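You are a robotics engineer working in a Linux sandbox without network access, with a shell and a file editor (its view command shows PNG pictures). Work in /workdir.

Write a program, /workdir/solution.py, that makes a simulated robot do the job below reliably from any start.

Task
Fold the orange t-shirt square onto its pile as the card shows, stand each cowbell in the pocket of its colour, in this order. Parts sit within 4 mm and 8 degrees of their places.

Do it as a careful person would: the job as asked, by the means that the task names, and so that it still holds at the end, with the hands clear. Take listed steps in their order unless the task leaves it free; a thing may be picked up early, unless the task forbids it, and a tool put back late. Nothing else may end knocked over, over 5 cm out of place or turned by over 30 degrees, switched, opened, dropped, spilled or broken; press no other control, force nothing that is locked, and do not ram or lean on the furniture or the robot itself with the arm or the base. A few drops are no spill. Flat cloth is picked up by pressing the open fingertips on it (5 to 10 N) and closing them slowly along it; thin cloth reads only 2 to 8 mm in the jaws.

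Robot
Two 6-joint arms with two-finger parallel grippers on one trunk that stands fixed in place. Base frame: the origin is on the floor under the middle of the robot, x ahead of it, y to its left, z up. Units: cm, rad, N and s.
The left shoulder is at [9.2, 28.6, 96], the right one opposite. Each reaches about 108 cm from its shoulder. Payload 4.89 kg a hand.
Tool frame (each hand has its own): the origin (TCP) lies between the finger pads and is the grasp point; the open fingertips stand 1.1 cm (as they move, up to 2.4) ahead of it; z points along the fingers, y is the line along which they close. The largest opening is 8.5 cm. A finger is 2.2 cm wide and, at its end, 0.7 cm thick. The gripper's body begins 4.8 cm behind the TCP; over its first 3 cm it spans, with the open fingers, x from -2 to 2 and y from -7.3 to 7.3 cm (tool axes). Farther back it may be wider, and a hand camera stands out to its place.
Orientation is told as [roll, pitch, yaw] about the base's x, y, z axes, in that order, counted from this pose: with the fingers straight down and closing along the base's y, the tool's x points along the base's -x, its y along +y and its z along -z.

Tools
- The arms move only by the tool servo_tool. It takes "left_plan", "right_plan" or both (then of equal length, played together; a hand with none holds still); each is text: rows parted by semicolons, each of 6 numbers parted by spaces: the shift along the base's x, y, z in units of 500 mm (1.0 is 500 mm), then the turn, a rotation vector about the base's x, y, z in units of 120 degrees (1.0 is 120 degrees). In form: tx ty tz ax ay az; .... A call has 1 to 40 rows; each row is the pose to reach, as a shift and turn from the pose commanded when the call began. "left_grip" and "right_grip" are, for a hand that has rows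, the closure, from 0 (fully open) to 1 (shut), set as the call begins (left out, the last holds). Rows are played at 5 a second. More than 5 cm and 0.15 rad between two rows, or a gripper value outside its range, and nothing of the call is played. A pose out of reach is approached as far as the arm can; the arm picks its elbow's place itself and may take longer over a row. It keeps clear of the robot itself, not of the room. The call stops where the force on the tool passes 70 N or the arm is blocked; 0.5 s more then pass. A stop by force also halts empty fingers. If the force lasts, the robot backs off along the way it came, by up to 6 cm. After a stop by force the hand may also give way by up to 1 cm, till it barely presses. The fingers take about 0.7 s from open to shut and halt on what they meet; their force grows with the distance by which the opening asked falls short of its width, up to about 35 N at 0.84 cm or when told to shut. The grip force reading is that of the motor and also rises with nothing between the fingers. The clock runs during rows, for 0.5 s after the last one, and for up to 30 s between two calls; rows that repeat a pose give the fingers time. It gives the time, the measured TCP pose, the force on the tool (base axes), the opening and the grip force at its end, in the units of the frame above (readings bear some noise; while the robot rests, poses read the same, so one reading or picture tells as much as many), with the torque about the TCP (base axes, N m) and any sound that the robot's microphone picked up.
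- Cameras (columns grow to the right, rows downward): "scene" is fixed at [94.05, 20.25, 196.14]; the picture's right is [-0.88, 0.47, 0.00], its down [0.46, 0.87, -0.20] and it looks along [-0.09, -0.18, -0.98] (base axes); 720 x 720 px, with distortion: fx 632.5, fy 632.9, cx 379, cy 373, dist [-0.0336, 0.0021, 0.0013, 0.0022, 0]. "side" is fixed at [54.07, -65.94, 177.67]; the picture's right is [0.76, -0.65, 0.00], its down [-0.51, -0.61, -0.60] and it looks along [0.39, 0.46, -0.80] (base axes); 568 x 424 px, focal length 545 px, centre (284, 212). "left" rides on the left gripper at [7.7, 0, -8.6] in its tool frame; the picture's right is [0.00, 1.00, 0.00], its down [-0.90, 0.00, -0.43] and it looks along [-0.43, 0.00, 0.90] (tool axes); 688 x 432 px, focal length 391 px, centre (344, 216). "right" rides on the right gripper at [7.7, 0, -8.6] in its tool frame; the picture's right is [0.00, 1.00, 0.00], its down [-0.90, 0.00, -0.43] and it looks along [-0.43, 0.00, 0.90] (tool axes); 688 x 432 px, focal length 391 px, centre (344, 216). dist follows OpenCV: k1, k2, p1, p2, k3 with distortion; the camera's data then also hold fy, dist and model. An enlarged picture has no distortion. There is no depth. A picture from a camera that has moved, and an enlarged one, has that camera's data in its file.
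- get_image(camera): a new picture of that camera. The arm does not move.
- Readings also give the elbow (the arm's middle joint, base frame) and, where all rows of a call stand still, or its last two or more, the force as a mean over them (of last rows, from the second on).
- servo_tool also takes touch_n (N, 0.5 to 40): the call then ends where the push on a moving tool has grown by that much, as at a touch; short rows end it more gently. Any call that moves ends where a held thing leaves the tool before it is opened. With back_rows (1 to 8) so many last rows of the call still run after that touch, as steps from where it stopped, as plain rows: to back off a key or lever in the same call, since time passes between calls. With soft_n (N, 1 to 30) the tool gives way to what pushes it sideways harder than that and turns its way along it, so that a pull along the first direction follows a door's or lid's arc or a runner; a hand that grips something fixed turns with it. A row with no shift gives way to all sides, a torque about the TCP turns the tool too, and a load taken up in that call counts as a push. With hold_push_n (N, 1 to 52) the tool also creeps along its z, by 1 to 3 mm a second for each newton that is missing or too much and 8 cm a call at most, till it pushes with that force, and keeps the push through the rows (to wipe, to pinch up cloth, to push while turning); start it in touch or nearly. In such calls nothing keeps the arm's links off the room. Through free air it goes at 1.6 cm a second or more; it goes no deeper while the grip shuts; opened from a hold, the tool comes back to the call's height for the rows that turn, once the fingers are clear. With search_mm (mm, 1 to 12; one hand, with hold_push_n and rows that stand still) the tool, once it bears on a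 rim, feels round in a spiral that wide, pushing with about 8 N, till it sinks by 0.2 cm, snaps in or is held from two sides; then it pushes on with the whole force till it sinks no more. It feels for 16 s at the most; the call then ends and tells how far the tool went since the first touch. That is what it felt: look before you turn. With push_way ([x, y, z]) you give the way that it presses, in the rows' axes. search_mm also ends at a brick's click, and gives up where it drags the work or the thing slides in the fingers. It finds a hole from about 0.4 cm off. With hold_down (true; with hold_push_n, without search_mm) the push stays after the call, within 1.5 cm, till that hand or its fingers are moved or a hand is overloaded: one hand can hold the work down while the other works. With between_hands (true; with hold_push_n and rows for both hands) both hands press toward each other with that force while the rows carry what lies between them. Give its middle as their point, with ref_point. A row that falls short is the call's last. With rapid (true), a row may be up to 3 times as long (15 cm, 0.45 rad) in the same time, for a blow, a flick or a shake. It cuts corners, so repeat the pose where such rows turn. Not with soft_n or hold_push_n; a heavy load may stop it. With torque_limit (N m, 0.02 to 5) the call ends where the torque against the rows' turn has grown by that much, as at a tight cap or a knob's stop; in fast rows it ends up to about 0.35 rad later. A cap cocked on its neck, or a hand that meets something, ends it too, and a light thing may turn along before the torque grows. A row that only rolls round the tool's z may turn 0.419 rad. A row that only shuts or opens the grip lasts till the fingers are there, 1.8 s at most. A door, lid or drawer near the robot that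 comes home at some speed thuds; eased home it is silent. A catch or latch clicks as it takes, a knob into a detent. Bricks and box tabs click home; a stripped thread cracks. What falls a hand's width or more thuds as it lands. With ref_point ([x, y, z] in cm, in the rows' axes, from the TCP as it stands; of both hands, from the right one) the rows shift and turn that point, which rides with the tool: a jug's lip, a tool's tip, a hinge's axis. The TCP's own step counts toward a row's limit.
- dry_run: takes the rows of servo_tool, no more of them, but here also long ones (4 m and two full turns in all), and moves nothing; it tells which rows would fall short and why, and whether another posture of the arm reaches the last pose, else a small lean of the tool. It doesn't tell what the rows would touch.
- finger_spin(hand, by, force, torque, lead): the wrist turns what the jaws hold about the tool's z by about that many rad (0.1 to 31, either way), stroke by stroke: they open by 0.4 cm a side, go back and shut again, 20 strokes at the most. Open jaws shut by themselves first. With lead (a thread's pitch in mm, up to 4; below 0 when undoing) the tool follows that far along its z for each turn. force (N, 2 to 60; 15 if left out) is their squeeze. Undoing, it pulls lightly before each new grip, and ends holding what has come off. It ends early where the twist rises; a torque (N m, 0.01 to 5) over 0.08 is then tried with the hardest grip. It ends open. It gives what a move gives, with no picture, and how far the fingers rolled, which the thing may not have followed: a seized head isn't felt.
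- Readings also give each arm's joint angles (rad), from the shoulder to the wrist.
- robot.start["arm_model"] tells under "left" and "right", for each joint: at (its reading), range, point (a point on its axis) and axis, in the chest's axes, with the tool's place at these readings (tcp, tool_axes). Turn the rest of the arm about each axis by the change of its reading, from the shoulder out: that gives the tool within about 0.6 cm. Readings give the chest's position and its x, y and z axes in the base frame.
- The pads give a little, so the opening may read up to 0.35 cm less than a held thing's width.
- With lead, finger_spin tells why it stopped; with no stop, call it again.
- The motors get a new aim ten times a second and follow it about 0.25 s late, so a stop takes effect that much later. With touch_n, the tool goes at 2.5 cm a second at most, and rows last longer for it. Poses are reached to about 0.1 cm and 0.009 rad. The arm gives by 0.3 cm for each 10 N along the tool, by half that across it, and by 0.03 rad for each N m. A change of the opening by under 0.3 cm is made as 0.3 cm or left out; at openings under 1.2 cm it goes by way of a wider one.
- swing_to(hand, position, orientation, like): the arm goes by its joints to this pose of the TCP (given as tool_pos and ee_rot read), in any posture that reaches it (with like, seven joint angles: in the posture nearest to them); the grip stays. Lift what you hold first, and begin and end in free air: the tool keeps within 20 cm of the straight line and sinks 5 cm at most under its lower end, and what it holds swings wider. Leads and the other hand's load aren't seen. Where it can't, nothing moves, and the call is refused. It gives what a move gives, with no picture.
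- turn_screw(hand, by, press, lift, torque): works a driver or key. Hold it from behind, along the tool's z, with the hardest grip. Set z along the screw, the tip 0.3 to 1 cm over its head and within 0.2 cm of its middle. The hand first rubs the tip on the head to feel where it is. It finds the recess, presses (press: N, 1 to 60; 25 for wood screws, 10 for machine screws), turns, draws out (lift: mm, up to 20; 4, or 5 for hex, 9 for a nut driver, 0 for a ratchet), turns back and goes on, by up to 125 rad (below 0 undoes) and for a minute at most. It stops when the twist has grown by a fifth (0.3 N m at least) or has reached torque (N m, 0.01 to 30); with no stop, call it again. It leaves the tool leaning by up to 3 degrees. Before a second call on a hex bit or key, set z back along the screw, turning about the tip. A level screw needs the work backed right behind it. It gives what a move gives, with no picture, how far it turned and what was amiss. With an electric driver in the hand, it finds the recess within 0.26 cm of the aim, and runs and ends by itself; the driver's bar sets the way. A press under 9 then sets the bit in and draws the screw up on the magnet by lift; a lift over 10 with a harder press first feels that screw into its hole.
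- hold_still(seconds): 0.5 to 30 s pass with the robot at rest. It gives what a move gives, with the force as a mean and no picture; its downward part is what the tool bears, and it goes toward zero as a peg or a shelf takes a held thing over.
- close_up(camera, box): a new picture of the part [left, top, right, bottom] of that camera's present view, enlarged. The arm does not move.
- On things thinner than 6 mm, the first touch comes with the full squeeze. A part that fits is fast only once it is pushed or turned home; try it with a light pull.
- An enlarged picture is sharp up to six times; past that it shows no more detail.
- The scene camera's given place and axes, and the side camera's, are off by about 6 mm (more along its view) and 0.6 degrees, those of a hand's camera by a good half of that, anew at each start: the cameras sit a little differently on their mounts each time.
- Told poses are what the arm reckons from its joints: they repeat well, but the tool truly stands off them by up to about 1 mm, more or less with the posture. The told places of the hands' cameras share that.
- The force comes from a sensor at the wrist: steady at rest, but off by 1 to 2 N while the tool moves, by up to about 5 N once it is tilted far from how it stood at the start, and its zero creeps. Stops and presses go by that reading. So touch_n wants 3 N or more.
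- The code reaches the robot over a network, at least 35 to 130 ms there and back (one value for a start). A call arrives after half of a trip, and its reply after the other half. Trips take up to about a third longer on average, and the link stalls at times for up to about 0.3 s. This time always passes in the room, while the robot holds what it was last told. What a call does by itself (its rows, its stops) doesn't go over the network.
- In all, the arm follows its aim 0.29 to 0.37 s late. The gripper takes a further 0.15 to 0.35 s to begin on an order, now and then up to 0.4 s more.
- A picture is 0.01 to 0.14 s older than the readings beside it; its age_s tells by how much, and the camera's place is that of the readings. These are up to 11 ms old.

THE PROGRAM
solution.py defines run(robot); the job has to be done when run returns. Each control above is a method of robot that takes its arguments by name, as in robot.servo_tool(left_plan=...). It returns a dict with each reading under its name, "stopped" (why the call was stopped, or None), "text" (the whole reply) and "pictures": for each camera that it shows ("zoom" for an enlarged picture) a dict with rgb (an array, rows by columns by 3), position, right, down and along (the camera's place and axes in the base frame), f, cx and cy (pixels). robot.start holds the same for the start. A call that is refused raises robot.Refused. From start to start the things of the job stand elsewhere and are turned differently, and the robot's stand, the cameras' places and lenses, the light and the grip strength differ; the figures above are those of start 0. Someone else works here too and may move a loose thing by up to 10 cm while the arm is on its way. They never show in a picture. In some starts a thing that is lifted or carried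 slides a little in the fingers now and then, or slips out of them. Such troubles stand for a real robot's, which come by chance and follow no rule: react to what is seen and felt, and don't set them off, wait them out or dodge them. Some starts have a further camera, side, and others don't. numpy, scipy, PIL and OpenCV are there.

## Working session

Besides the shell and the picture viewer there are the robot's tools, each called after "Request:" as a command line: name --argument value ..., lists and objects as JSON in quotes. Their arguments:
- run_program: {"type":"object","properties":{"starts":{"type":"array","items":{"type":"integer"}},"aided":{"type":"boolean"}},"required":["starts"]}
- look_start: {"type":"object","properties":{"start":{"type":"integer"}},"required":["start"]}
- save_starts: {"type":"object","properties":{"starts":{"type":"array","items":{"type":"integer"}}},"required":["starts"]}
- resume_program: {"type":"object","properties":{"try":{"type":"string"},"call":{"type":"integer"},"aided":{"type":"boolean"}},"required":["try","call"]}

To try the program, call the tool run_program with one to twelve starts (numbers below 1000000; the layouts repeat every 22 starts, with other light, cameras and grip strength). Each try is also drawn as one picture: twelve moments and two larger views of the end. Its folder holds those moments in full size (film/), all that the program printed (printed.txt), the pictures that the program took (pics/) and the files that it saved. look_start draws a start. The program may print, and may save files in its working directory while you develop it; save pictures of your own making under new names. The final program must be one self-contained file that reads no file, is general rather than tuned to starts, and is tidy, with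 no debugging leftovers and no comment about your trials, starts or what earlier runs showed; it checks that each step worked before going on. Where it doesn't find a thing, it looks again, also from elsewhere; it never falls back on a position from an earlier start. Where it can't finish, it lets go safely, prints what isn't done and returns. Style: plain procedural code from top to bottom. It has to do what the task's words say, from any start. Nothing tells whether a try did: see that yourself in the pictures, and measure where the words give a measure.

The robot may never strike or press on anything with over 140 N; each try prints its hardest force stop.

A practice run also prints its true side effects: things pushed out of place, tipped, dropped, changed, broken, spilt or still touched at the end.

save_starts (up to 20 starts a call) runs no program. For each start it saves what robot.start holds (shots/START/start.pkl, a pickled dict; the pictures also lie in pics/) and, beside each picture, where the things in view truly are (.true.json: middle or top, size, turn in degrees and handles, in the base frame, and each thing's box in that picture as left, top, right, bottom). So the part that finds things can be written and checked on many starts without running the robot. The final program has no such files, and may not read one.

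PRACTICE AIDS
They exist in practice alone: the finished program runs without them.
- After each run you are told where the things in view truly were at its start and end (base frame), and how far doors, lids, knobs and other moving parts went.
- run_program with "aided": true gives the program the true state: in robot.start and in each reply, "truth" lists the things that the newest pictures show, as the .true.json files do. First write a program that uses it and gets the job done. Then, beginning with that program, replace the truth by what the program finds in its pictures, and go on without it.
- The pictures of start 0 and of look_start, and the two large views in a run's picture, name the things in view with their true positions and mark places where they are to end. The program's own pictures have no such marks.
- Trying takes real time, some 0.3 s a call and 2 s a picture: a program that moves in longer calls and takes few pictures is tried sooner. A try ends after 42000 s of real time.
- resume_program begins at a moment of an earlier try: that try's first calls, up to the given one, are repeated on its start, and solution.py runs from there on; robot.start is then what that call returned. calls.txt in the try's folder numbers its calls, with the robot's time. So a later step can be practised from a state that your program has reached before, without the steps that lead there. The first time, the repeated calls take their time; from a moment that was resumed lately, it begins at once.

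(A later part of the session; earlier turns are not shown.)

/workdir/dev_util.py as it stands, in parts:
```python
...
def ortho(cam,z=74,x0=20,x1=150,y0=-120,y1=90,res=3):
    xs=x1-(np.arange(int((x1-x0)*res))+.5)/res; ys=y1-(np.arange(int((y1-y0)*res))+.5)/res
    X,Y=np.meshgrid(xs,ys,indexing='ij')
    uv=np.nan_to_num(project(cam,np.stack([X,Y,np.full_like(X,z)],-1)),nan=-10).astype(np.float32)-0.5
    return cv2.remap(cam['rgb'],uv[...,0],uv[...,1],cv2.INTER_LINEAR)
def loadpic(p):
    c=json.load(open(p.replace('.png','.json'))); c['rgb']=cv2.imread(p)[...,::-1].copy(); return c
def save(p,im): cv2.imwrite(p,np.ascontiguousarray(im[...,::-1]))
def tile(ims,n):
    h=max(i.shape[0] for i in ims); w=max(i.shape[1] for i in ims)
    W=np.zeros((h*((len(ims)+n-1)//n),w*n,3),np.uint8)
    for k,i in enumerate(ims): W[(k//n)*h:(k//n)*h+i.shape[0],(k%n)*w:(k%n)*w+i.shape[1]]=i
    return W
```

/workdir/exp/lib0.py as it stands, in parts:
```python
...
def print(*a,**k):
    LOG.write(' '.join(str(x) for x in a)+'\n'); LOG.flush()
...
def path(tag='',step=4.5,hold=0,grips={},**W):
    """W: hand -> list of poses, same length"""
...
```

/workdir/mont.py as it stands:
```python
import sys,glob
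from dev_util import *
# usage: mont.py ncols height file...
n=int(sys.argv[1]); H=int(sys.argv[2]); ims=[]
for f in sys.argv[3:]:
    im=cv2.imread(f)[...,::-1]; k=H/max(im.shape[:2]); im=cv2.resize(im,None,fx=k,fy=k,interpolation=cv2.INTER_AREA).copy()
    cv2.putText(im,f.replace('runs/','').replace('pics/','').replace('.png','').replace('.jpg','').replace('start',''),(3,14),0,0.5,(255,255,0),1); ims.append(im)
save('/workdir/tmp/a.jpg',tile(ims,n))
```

View /workdir/tmp/a.jpg

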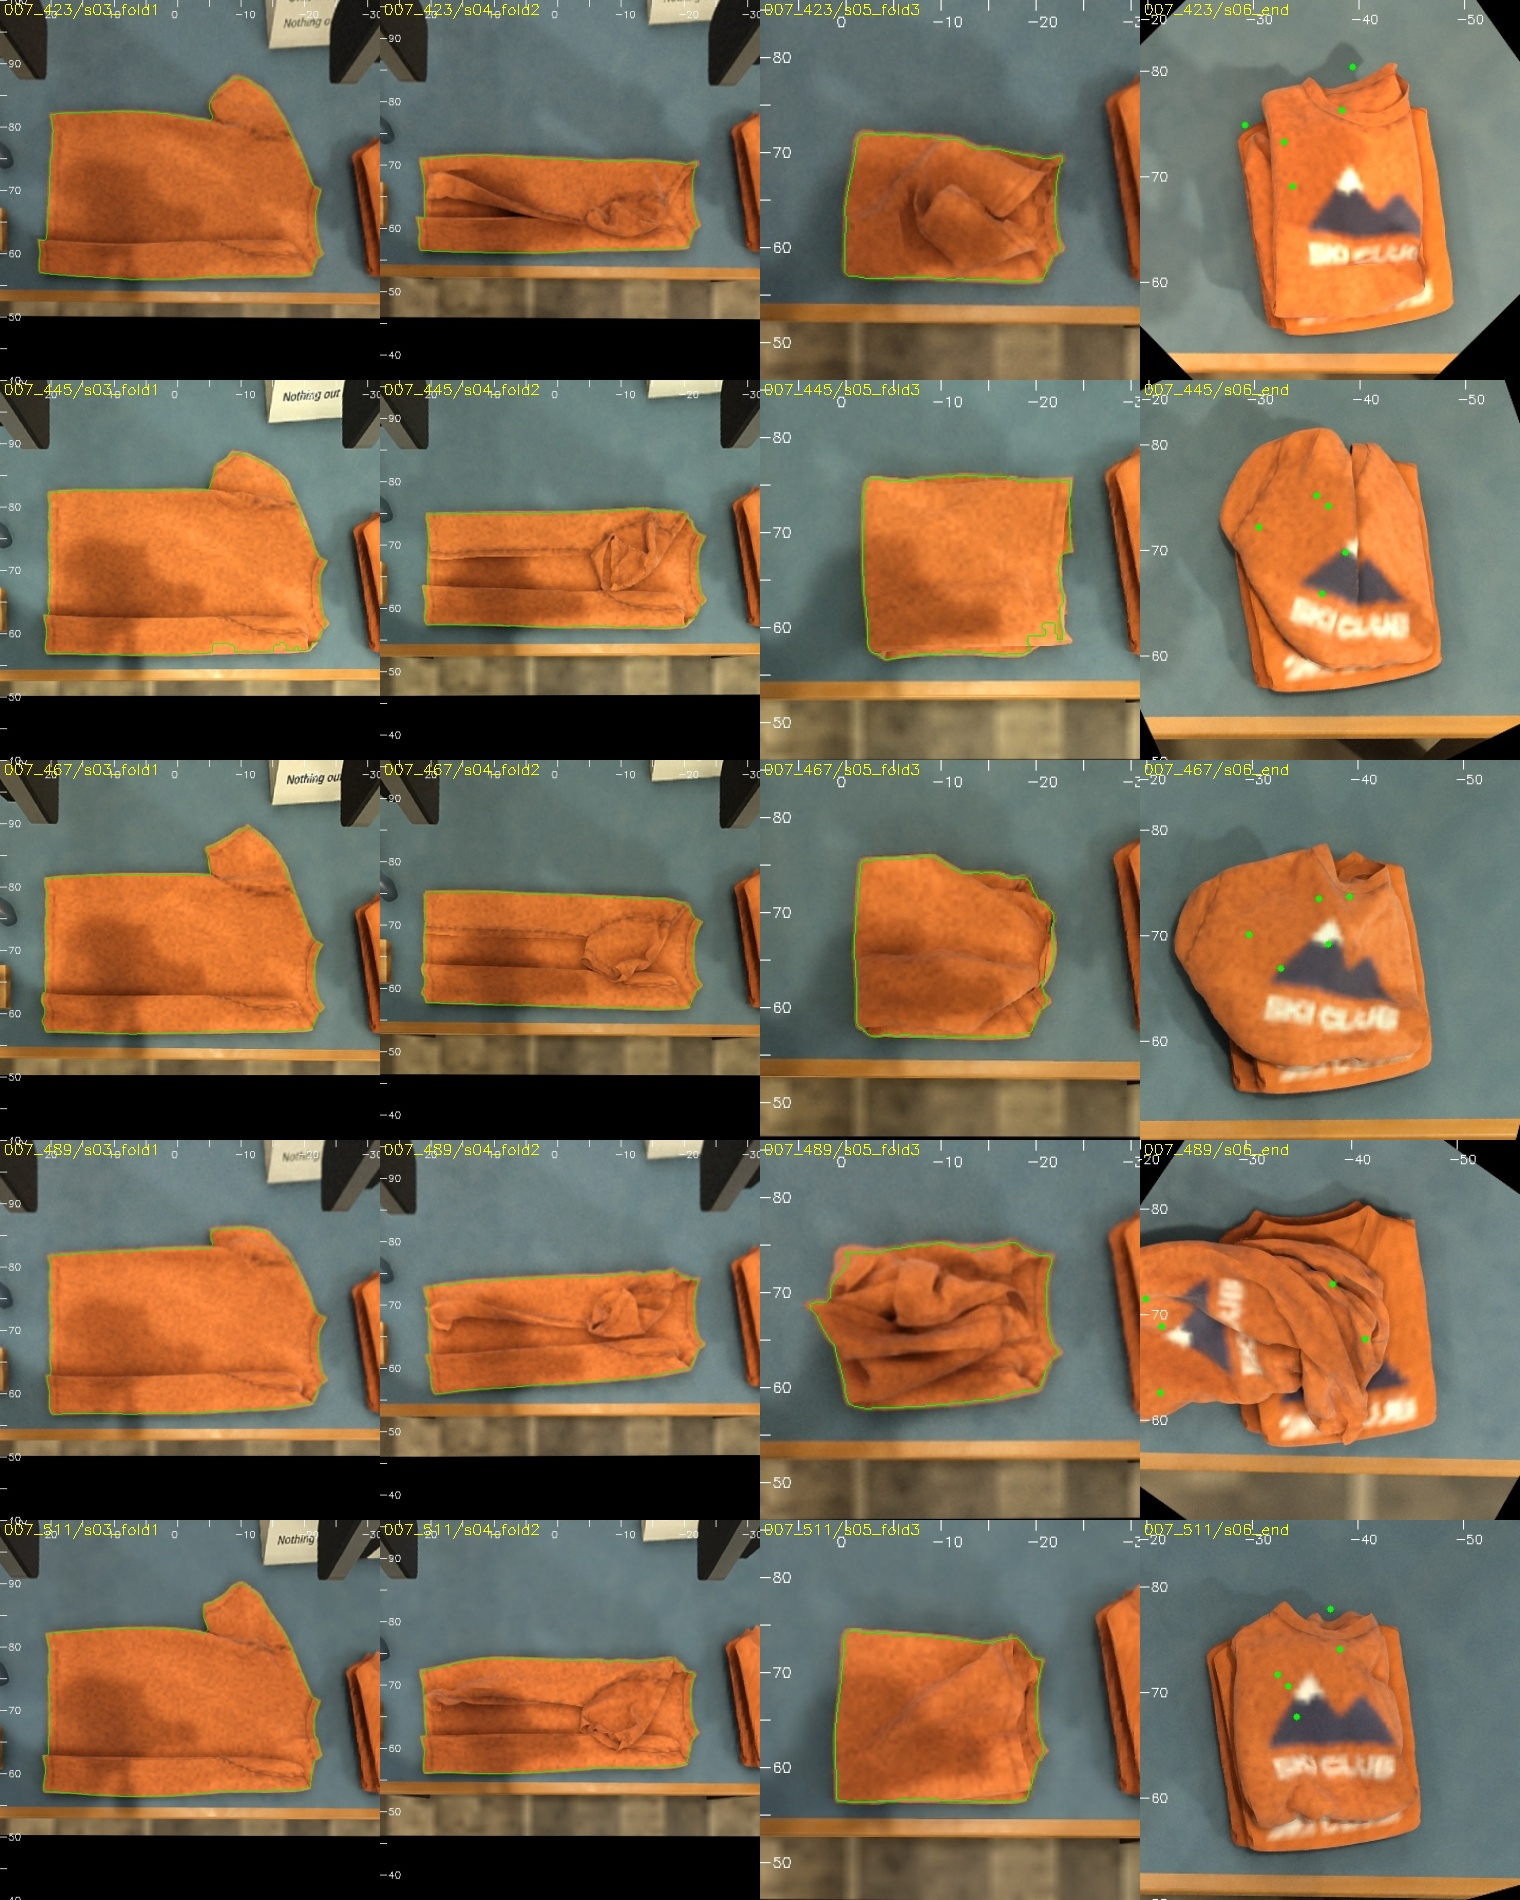

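```bash
cd /workdir; ls runs/007_start445/pics | grep png | tr '\n' ' '; python3 - <<'E'
import glob,os
out=[]
for s in (445,511,335):
    F=sorted(glob.glob(f'runs/007_start{s}/pics/*.png')); 
    L=[f for f in F if 'left' in f]
    out+=L[-16:-10]
print(out)
os.system('python3 mont.py 3 600 '+' '.join(out))
import cv2,numpy as np
E
```

```text
000_left.png 000_right.png 000_scene.png 000_side.png 002_left.png 003_scene.png 004_side.png 005_right.png 007_left.png 010_left.png 020_left.png 021_right.png 026_left.png 027_right.png 029_left.png 030_right.png 036_zoom.png 044_zoom.png 053_left.png 057_left.png 058_right.png 060_left.png 061_right.png 064_left.png 065_right.png 070_left.png 075_left.png 076_right.png 079_left.png 080_right.png 082_right.png 083_left.png 090_left.png 092_left.png 096_right.png 098_right.png 099_left.png 102_left.png 103_zoom.png 105_left.png 106_zoom.png 109_left.png 110_right.png 111_zoom.png 114_left.png 115_zoom.png 116_zoom.png 119_right.png 121_left.png 123_left.png 125_left.png 127_left.png 129_left.png 132_left.png 134_left.png 136_left.png 139_left.png ['runs/007_start445/pics/090_left.png', 'runs/007_start445/pics/092_left.png', 'runs/007_start445/pics/099_left.png', 'runs/007_start445/pics/102_left.png', 'runs/007_start445/pics/105_left.png', 'runs/007_start445/pics/109_left.png', 'runs/007_start511/pics/088_left.png', 'runs/007_start511/pics/090_left.png', 'runs/007_start511/pics/097_left.png', 'runs/007_start511/pics/100_left.png', 'runs/007_start511/pics/103_left.png', 'runs/007_start511/pics/107_left.png', 'runs/007_start335/pics/087_left.png', 'runs/007_start335/pics/089_left.png', 'runs/007_start335/pics/096_left.png', 'runs/007_start335/pics/099_left.png', 'runs/007_start335/pics/102_left.png', 'runs/007_start335/pics/106_left.png']
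```

View /workdir/tmp/a.jpg

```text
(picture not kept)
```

```bash
cd /workdir; cat > tmp/p.py <<'E'
import sys,glob; sys.path.insert(0,'/workdir')
from dev_util import *
ims=[]
for s in (445,467,335,423):
    F=sorted(glob.glob(f'runs/007_start{s}/pics/*.png')); R=[f for f in F if 'right' in f]; L=[f for f in F if 'left' in f]
    n=[f[-13:] for f in F]; 
    i=[k for k,f in enumerate(F) if f.endswith('left.png') and int(f.split('/')[-1][:3])>=50][0]
    a=loadpic(F[i+4]); b=loadpic(F[i+6]); c=loadpic(F[i+7])
    ims+=[a['rgb'][100:400,120:570],b['rgb'][100:400,120:570],ortho(c,75,55,78,-25,9,13)]
save('tmp/a.jpg',tile(ims,3))
E
python3 tmp/p.py; grep -E "^(near|strip|fold2|packet)" runs/007_start{445,467,335,423}/log.txt | cut -c6-200
```

```text
007_start445/log.txt:near [-2.60695187e-02  5.69365670e+01] far [-4.38596491e-03  8.26022478e+01] hem [-0.02655632 22.16613245] yc -23.4375 neck 65.5625 13.0 sleeve [88.2825 -9.6975]
007_start445/log.txt:fold2 t=94.6 real=1679 stop=None [] l [65.95, 18.65, 77.13] F[-0.5, -0.1, 0.5] w0.12 g29.5 r [61.71, -9.84, 77.08] F[-1.7, 1.2, -0.5] w0.25 g29.3
007_start445/log.txt:strip [1.31600936e-02 5.71203357e+01] [-2.28108289e-02  7.51369990e+01] L 43.591489577317205 width 17.27821666697011 18.846242758467014
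007_start445/log.txt:packet 21.719287898264774 18.653101420611037 18.50267857142856
007_start467/log.txt:near [-8.06316845e-03  5.69854412e+01] far [-1.93498452e-02  8.20416183e+01] hem [-0.0288961  22.81284955] yc -22.8125 neck 65.0 13.125 sleeve [ 89.11805556 -10.75      ]
007_start467/log.txt:fold2 t=95.8 real=1684 stop=None [] l [67.66, 19.22, 77.06] F[0.4, 0.8, 0.9] w0.24 g21.1 r [60.67, -10.89, 77.13] F[0.3, 0.8, -0.5] w0.32 g20.6
007_start467/log.txt:strip [2.56369135e-02 5.71339222e+01] [3.55113636e-02 7.47202592e+01] L 43.5459100225946 width 17.79353663901528 17.363544721407607
007_start467/log.txt:packet 20.785364465497736 19.489742484290332 16.7730769230769
007_start335/log.txt:near [-3.11583578e-03  5.73552626e+01] far [-4.35049020e-02  8.24036841e+01] hem [-4.38311688e-03  2.04852607e+01] yc -23.3125 neck 66.0625 12.0 sleeve [ 88.6725 -10.0625]
007_start335/log.txt:fold2 t=101.2 real=1997 stop=None [] l [68.67, 19.39, 77.16] F[0.4, 0.4, 0.5] w0.2 g43.6 r [61.68, -10.16, 77.07] F[-0.6, 0.4, -0.2] w0.24 g44.4
007_start335/log.txt:strip [-1.40899927e-02  5.78071719e+01] [-2.33687683e-03  7.57224014e+01] L 43.397770898246584 width 18.15570144040506 17.64564241202349
007_start335/log.txt:packet 20.86639867485456 19.143050860136945 17.40549450549456
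007_start423/log.txt:near [-3.09157754e-03  5.61794978e+01] far [-2.57997936e-04  8.22594760e+01] hem [-0.10202569 27.5539234 ] yc -22.6875 neck 64.125 13.125 sleeve [87.59659091 -9.75      ]
007_start423/log.txt:fold2 t=93.9 real=1719 stop=None [] l [65.57, 18.42, 77.28] F[1.6, -2.2, 3.7] w0.24 g38.6 r [60.4, -9.76, 77.48] F[3.9, 1.2, 8.8] w0.32 g39.1
007_start423/log.txt:strip [-1.63352273e-02  5.63205640e+01] [3.09993316e-02 7.09601629e+01] L 43.46424720539433 width 15.64672426820318 13.589363302139063
007_start423/log.txt:packet 22.537945279626545 15.740294554602386 13.40220588235291
```

View /workdir/tmp/a.jpg

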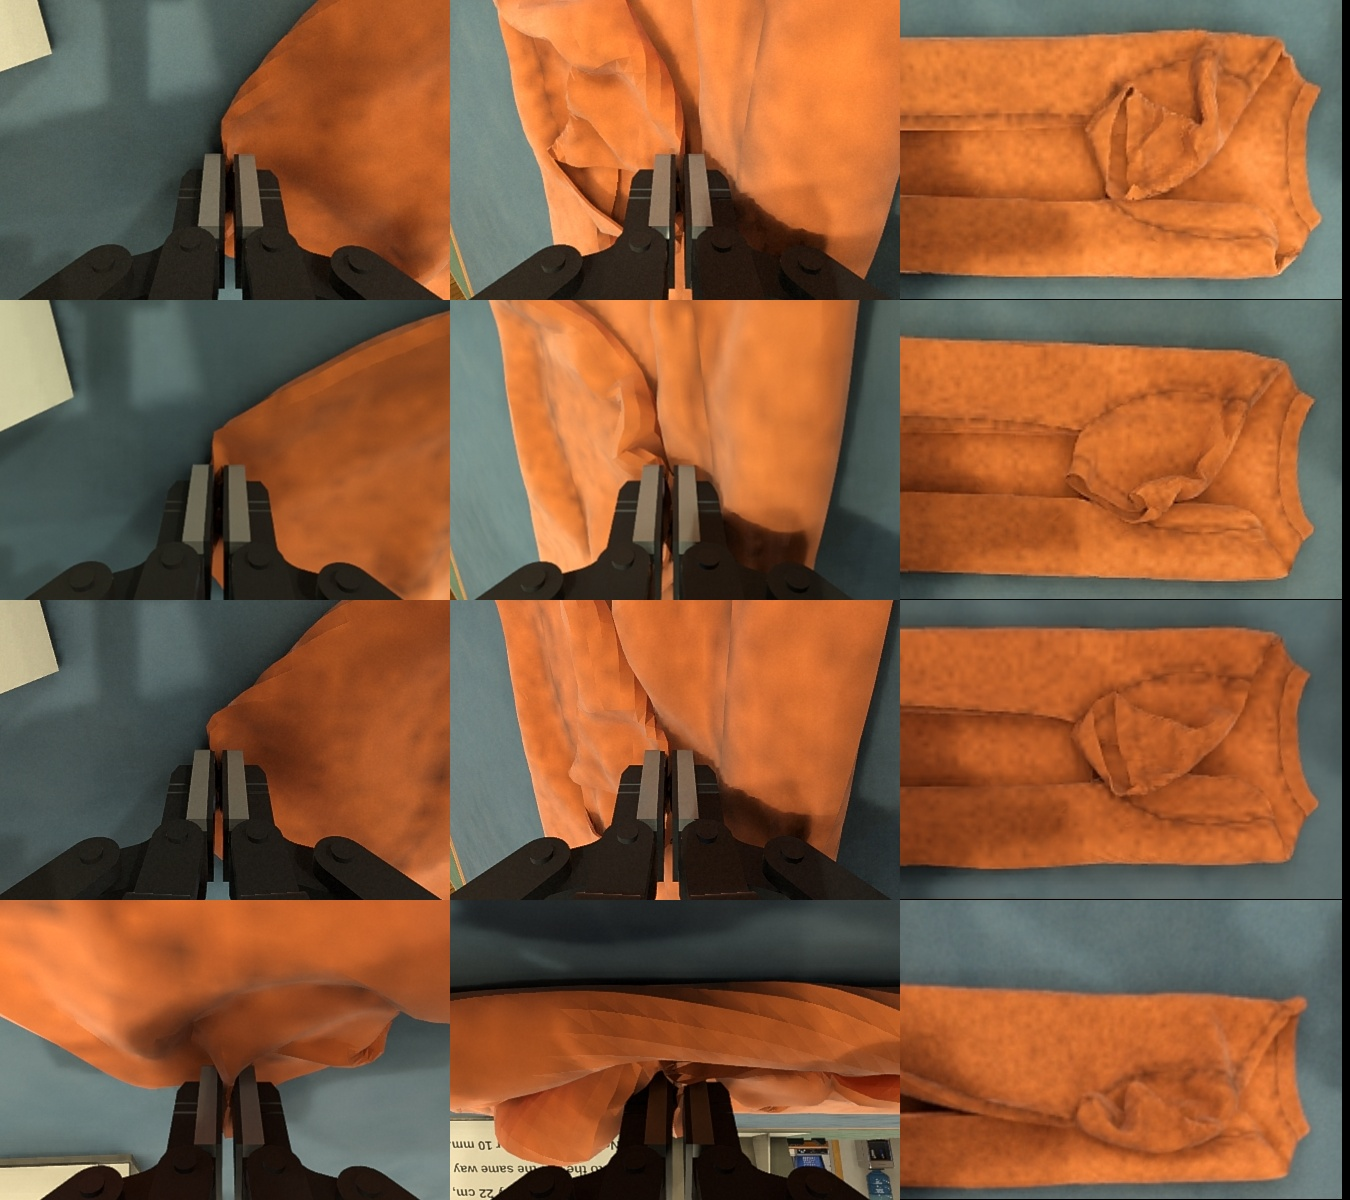

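```bash
cd /workdir; grep -A4 -E "^insert" runs/007_start{445,467,335}/log.txt | cut -c14-330; python3 - <<'E'
import glob,os
out=[]
for s in (467,445):
    F=sorted(glob.glob(f'runs/007_start{s}/pics/*.png')); 
    L=[f for f in F if 'left' in f]
    out+=L[-9:] if s==467 else L[-3:]
os.system('python3 mont.py 3 560 '+' '.join(out))
E
```

```text
t445/log.txt:insert t=172.8 real=3189 stop=stopped in row 8 (left hand): the force  [] l [63.36, 34.65, 80.98] F[0.7, -0.9, 0.4] w2.2 g29.7 r [70.0, -40.14, 105.04] F[0.0, -0.2, -0.5] w8.53 g0.0
t445/log.txt-grip t=174.1 real=3193 stop=None [] l [63.36, 34.65, 80.98] F[0.4, -1.2, 0.3] w3.55 g0.1 r [70.0, -40.13, 105.04] F[-0.1, 0.0, -0.3] w8.53 g0.1
t445/log.txt- t=175.4 real=3195 stop=None [] l [63.38, 34.58, 92.01] F[-0.4, -0.6, -0.1] w3.55 g0.1 r [70.0, -40.12, 105.03] F[0.2, 0.0, 0.1] w8.53 g0.0
t445/log.txt-{'name': 'silver cowbell', 'centre': [63.4, 34.6, 78.7], 'size': [3.7, 2.5, 5.9], 'yaw': 1.0, 'tilt': 0, 'foot_top_z': [75.8, 81.7]} {'name': 'prize board', 'centre': [63.3, 40.1, 75.2], 'size': [6.6, 27.0, 2.4], 'yaw': 1.0, 'tilt': 0, 'foot_top_z': [74.0, 76.4]}

t467/log.txt:insert t=175.6 real=3423 stop=stopped in row 5 (left hand): the force  [] l [63.42, 34.53, 80.42] F[0.0, 0.2, 0.3] w2.37 g20.8 r [70.05, -40.11, 105.02] F[0.1, 0.2, -0.6] w8.48 g0.0
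t467/log.txt-grip t=176.9 real=3428 stop=None [] l [63.42, 34.53, 80.41] F[0.0, 0.2, 0.5] w3.56 g0.3 r [70.05, -40.11, 105.02] F[0.1, 0.2, -0.7] w8.48 g0.0
t467/log.txt- t=178.2 real=3431 stop=None [] l [63.37, 34.52, 92.03] F[-0.2, 0.5, 0.2] w3.56 g0.0 r [70.04, -40.1, 105.02] F[0.2, 0.2, -0.5] w8.48 g0.0
t467/log.txt-{'name': 'silver cowbell', 'centre': [63.4, 35.2, 79.0], 'size': [3.7, 2.5, 5.9], 'yaw': 1.0, 'tilt': 15, 'foot_top_z': [75.8, 82.1]} {'name': 'prize board', 'centre': [63.3, 40.1, 75.2], 'size': [6.6, 27.0, 2.4], 'yaw': 1.0, 'tilt': 0, 'foot_top_z': [74.0, 76.4]}

t335/log.txt:insert t=187.5 real=4152 stop=stopped in row 5 (left hand): the force  [] l [63.38, 34.57, 80.42] F[0.8, 0.1, 0.3] w2.36 g44.0 r [70.01, -40.08, 104.97] F[-0.5, -0.6, -0.3] w8.48 g0.0
t335/log.txt-grip t=189.0 real=4159 stop=None [] l [63.37, 34.57, 80.42] F[0.5, 0.1, 0.3] w3.64 g0.0 r [70.01, -40.08, 104.97] F[-0.3, -0.9, -0.4] w8.48 g0.0
t335/log.txt- t=190.6 real=4164 stop=None [] l [63.37, 34.51, 92.03] F[0.6, -0.2, -0.4] w3.64 g0.1 r [70.01, -40.07, 104.98] F[-0.6, -0.4, -0.2] w8.48 g0.1
t335/log.txt-{'name': 'silver cowbell', 'centre': [63.3, 35.2, 79.0], 'size': [3.7, 2.5, 5.9], 'yaw': 1.0, 'tilt': 15, 'foot_top_z': [75.8, 82.1]} {'name': 'prize board', 'centre': [63.3, 40.1, 75.2], 'size': [6.6, 27.0, 2.4], 'yaw': 1.0, 'tilt': 0, 'foot_top_z': [74.0, 76.4]}
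```

View /workdir/tmp/a.jpg

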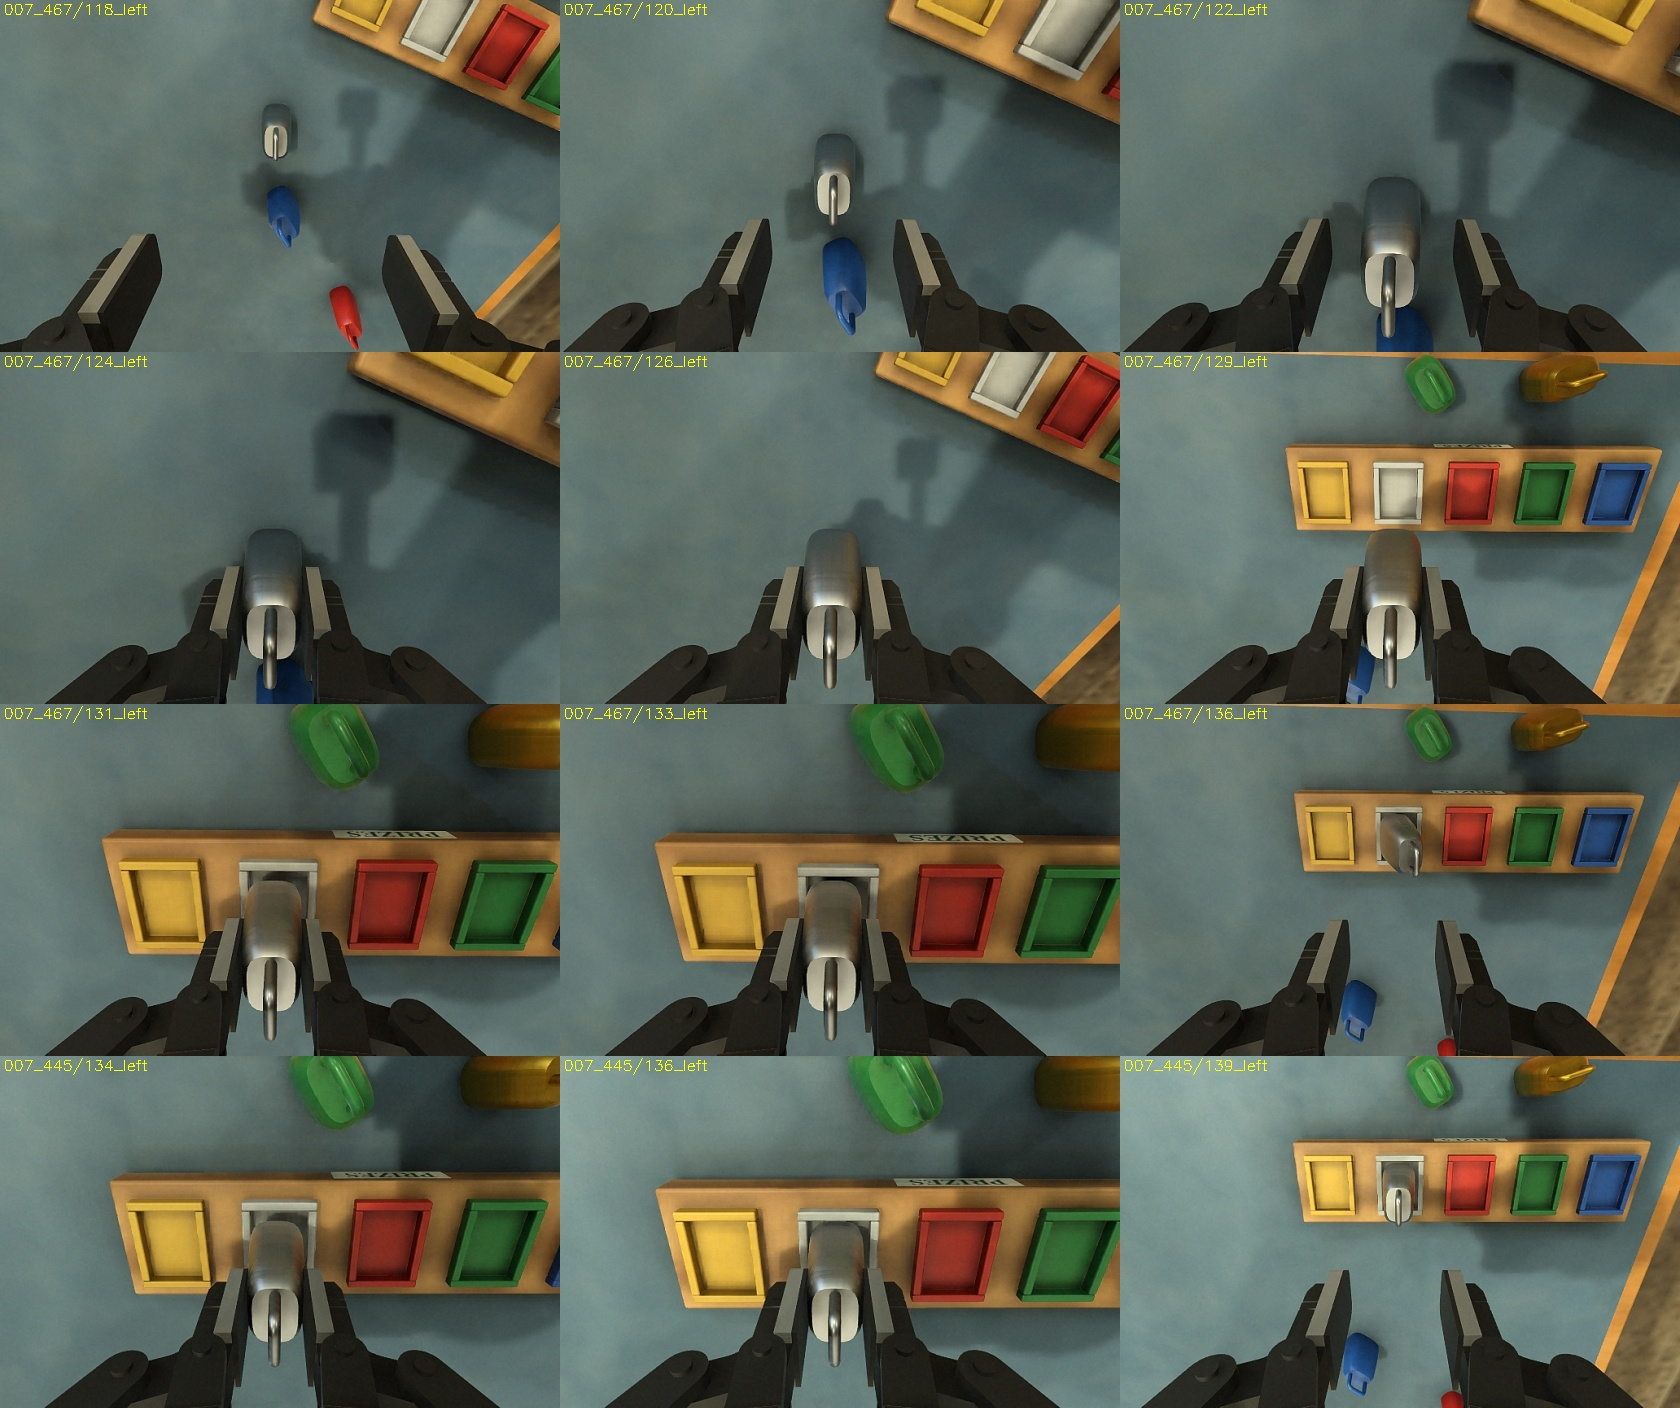

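```bash
cd /workdir; grep -E "^(lay4|open|off|view|carry)" runs/007_start{357,401}/log.txt | tail -12 | cut -c14-330; grep -h "^pile" runs/007_start*/log.txt; python3 mont.py 6 300 runs/007_start*/s01_pile.jpg
```

```text
t357/log.txt:open t=158.7 real=3394 stop=None [] l [60.3, 0.06, 100.06] F[0.1, -0.3, -0.9] w8.53 g0.1 r [57.29, -39.2, 80.64] F[-2.5, 1.1, 6.6] w3.04 g0.1
t357/log.txt:off t=159.6 real=3416 stop=None ["right hand out of reach, approached as far as the arm can: row 1 (row 1: the arm would meet the robot's body; short by 1.1 cm and 0.0 rad)"] l [60.31, 0.08, 100.06] F[0.0, -0.6, -0.5] w8.53 g0.1 r [54.76, -39.58, 81.83] F[-2.5, 0.7, 4.3] w3.04 g0.1
t357/log.txt:view t=164.1 real=3496 stop=None [] l [64.98, 37.07, 112.06] F[0.5, -0.9, -0.1] w8.53 g0.1 r [74.79, -19.64, 86.86] F[-1.7, 0.1, 4.1] w8.53 g0.0
t401/log.txt:open t=43.8 real=685 stop=None [] l [75.03, 18.59, 77.24] F[-0.6, 0.3, 1.5] w3.48 g0.1 r [75.02, -22.66, 77.22] F[-0.7, 0.8, 0.6] w3.51 g0.0
t401/log.txt:open t=75.7 real=1421 stop=None [] l [63.03, 20.35, 77.32] F[0.1, 0.5, 0.8] w3.04 g0.1 r [62.57, -20.41, 77.32] F[0.1, -0.3, 0.8] w2.96 g0.1
t401/log.txt:open t=101.8 real=2081 stop=None [] l [66.77, 19.96, 77.31] F[-1.0, 0.3, 1.2] w3.0 g0.1 r [61.35, -10.08, 77.44] F[0.2, 1.4, 3.9] w2.96 g0.1
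t401/log.txt:open t=125.9 real=2579 stop=None [] l [49.95, 44.89, 102.98] F[0.0, 0.1, -0.2] w8.51 g0.0 r [63.66, -20.2, 78.15] F[-0.5, 2.3, 1.6] w3.04 g0.1
t401/log.txt:carry t=152.3 real=3261 stop=None [] l [58.83, -0.11, 100.01] F[-1.2, 1.3, 0.8] w8.47 g0.1 r [78.75, -35.4, 103.54] F[-0.1, 0.7, -0.8] w0.21 g42.7
t401/log.txt:lay4 t=157.1 real=3449 stop=None [] l [58.83, -0.11, 100.01] F[-1.0, 1.4, 0.8] w8.47 g0.1 r [57.57, -38.57, 80.3] F[0.1, 1.5, 0.3] w0.25 g42.8
t401/log.txt:open t=159.1 real=3691 stop=None [] l [58.83, -0.11, 100.01] F[-0.9, 1.2, 0.8] w8.47 g0.1 r [57.65, -38.64, 80.55] F[0.8, 1.7, 3.4] w3.04 g0.0
t401/log.txt:off t=160.1 real=3776 stop=None ["right hand out of reach, approached as far as the arm can: row 1 (row 1: the arm would meet the robot's body; short by 0.6 cm and 0.0 rad)"] l [58.83, -0.13, 100.01] F[-1.4, 1.1, 0.7] w8.47 g0.1 r [54.56, -39.08, 81.95] F[-0.5, 2.1, 0.2] w3.04 g0.0
t401/log.txt:view t=164.7 real=3877 stop=None [] l [64.95, 36.93, 111.94] F[0.0, 0.1, -0.8] w8.47 g0.0 r [74.5, -19.18, 86.94] F[-1.0, 1.9, 0.9] w8.51 g0.0
pile [ 68.57731628 -37.59262848] 19.600696563720703 17.660375595092773 9.090276718139648
pile [ 68.49510193 -37.73939514] 19.7277774810791 18.171884536743164 8.85795783996582
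pile [ 68.6329422  -37.23916245] 19.681901931762695 18.085302352905273 8.746162414550781
pile [ 68.30197144 -37.55918121] 19.353836059570312 17.744308471679688 9.090277671813965
pile [ 68.24571228 -37.41068649] 19.21065902709961 17.719621658325195 9.090277671813965
pile [ 69.0255661  -37.42218781] 19.692522048950195 17.979602813720703 6.952957630157471
pile [ 68.49205017 -36.94833374] 19.700908660888672 18.36090660095215 8.746162414550781
pile [ 68.75288391 -37.2062912 ] 19.928997039794922 18.13282012939453 8.746161460876465
pile [ 68.18817139 -37.10844803] 19.32636260986328 17.831722259521484 8.972626686096191
pile [ 68.63331604 -37.35211945] 19.81468391418457 18.05022621154785 8.343891143798828
pile [ 68.56773376 -37.99187851] 19.585020065307617 18.029125213623047 8.857958793640137
pile [ 68.36790466 -37.3300705 ] 19.45633316040039 17.753740310668945 8.972625732421875
```

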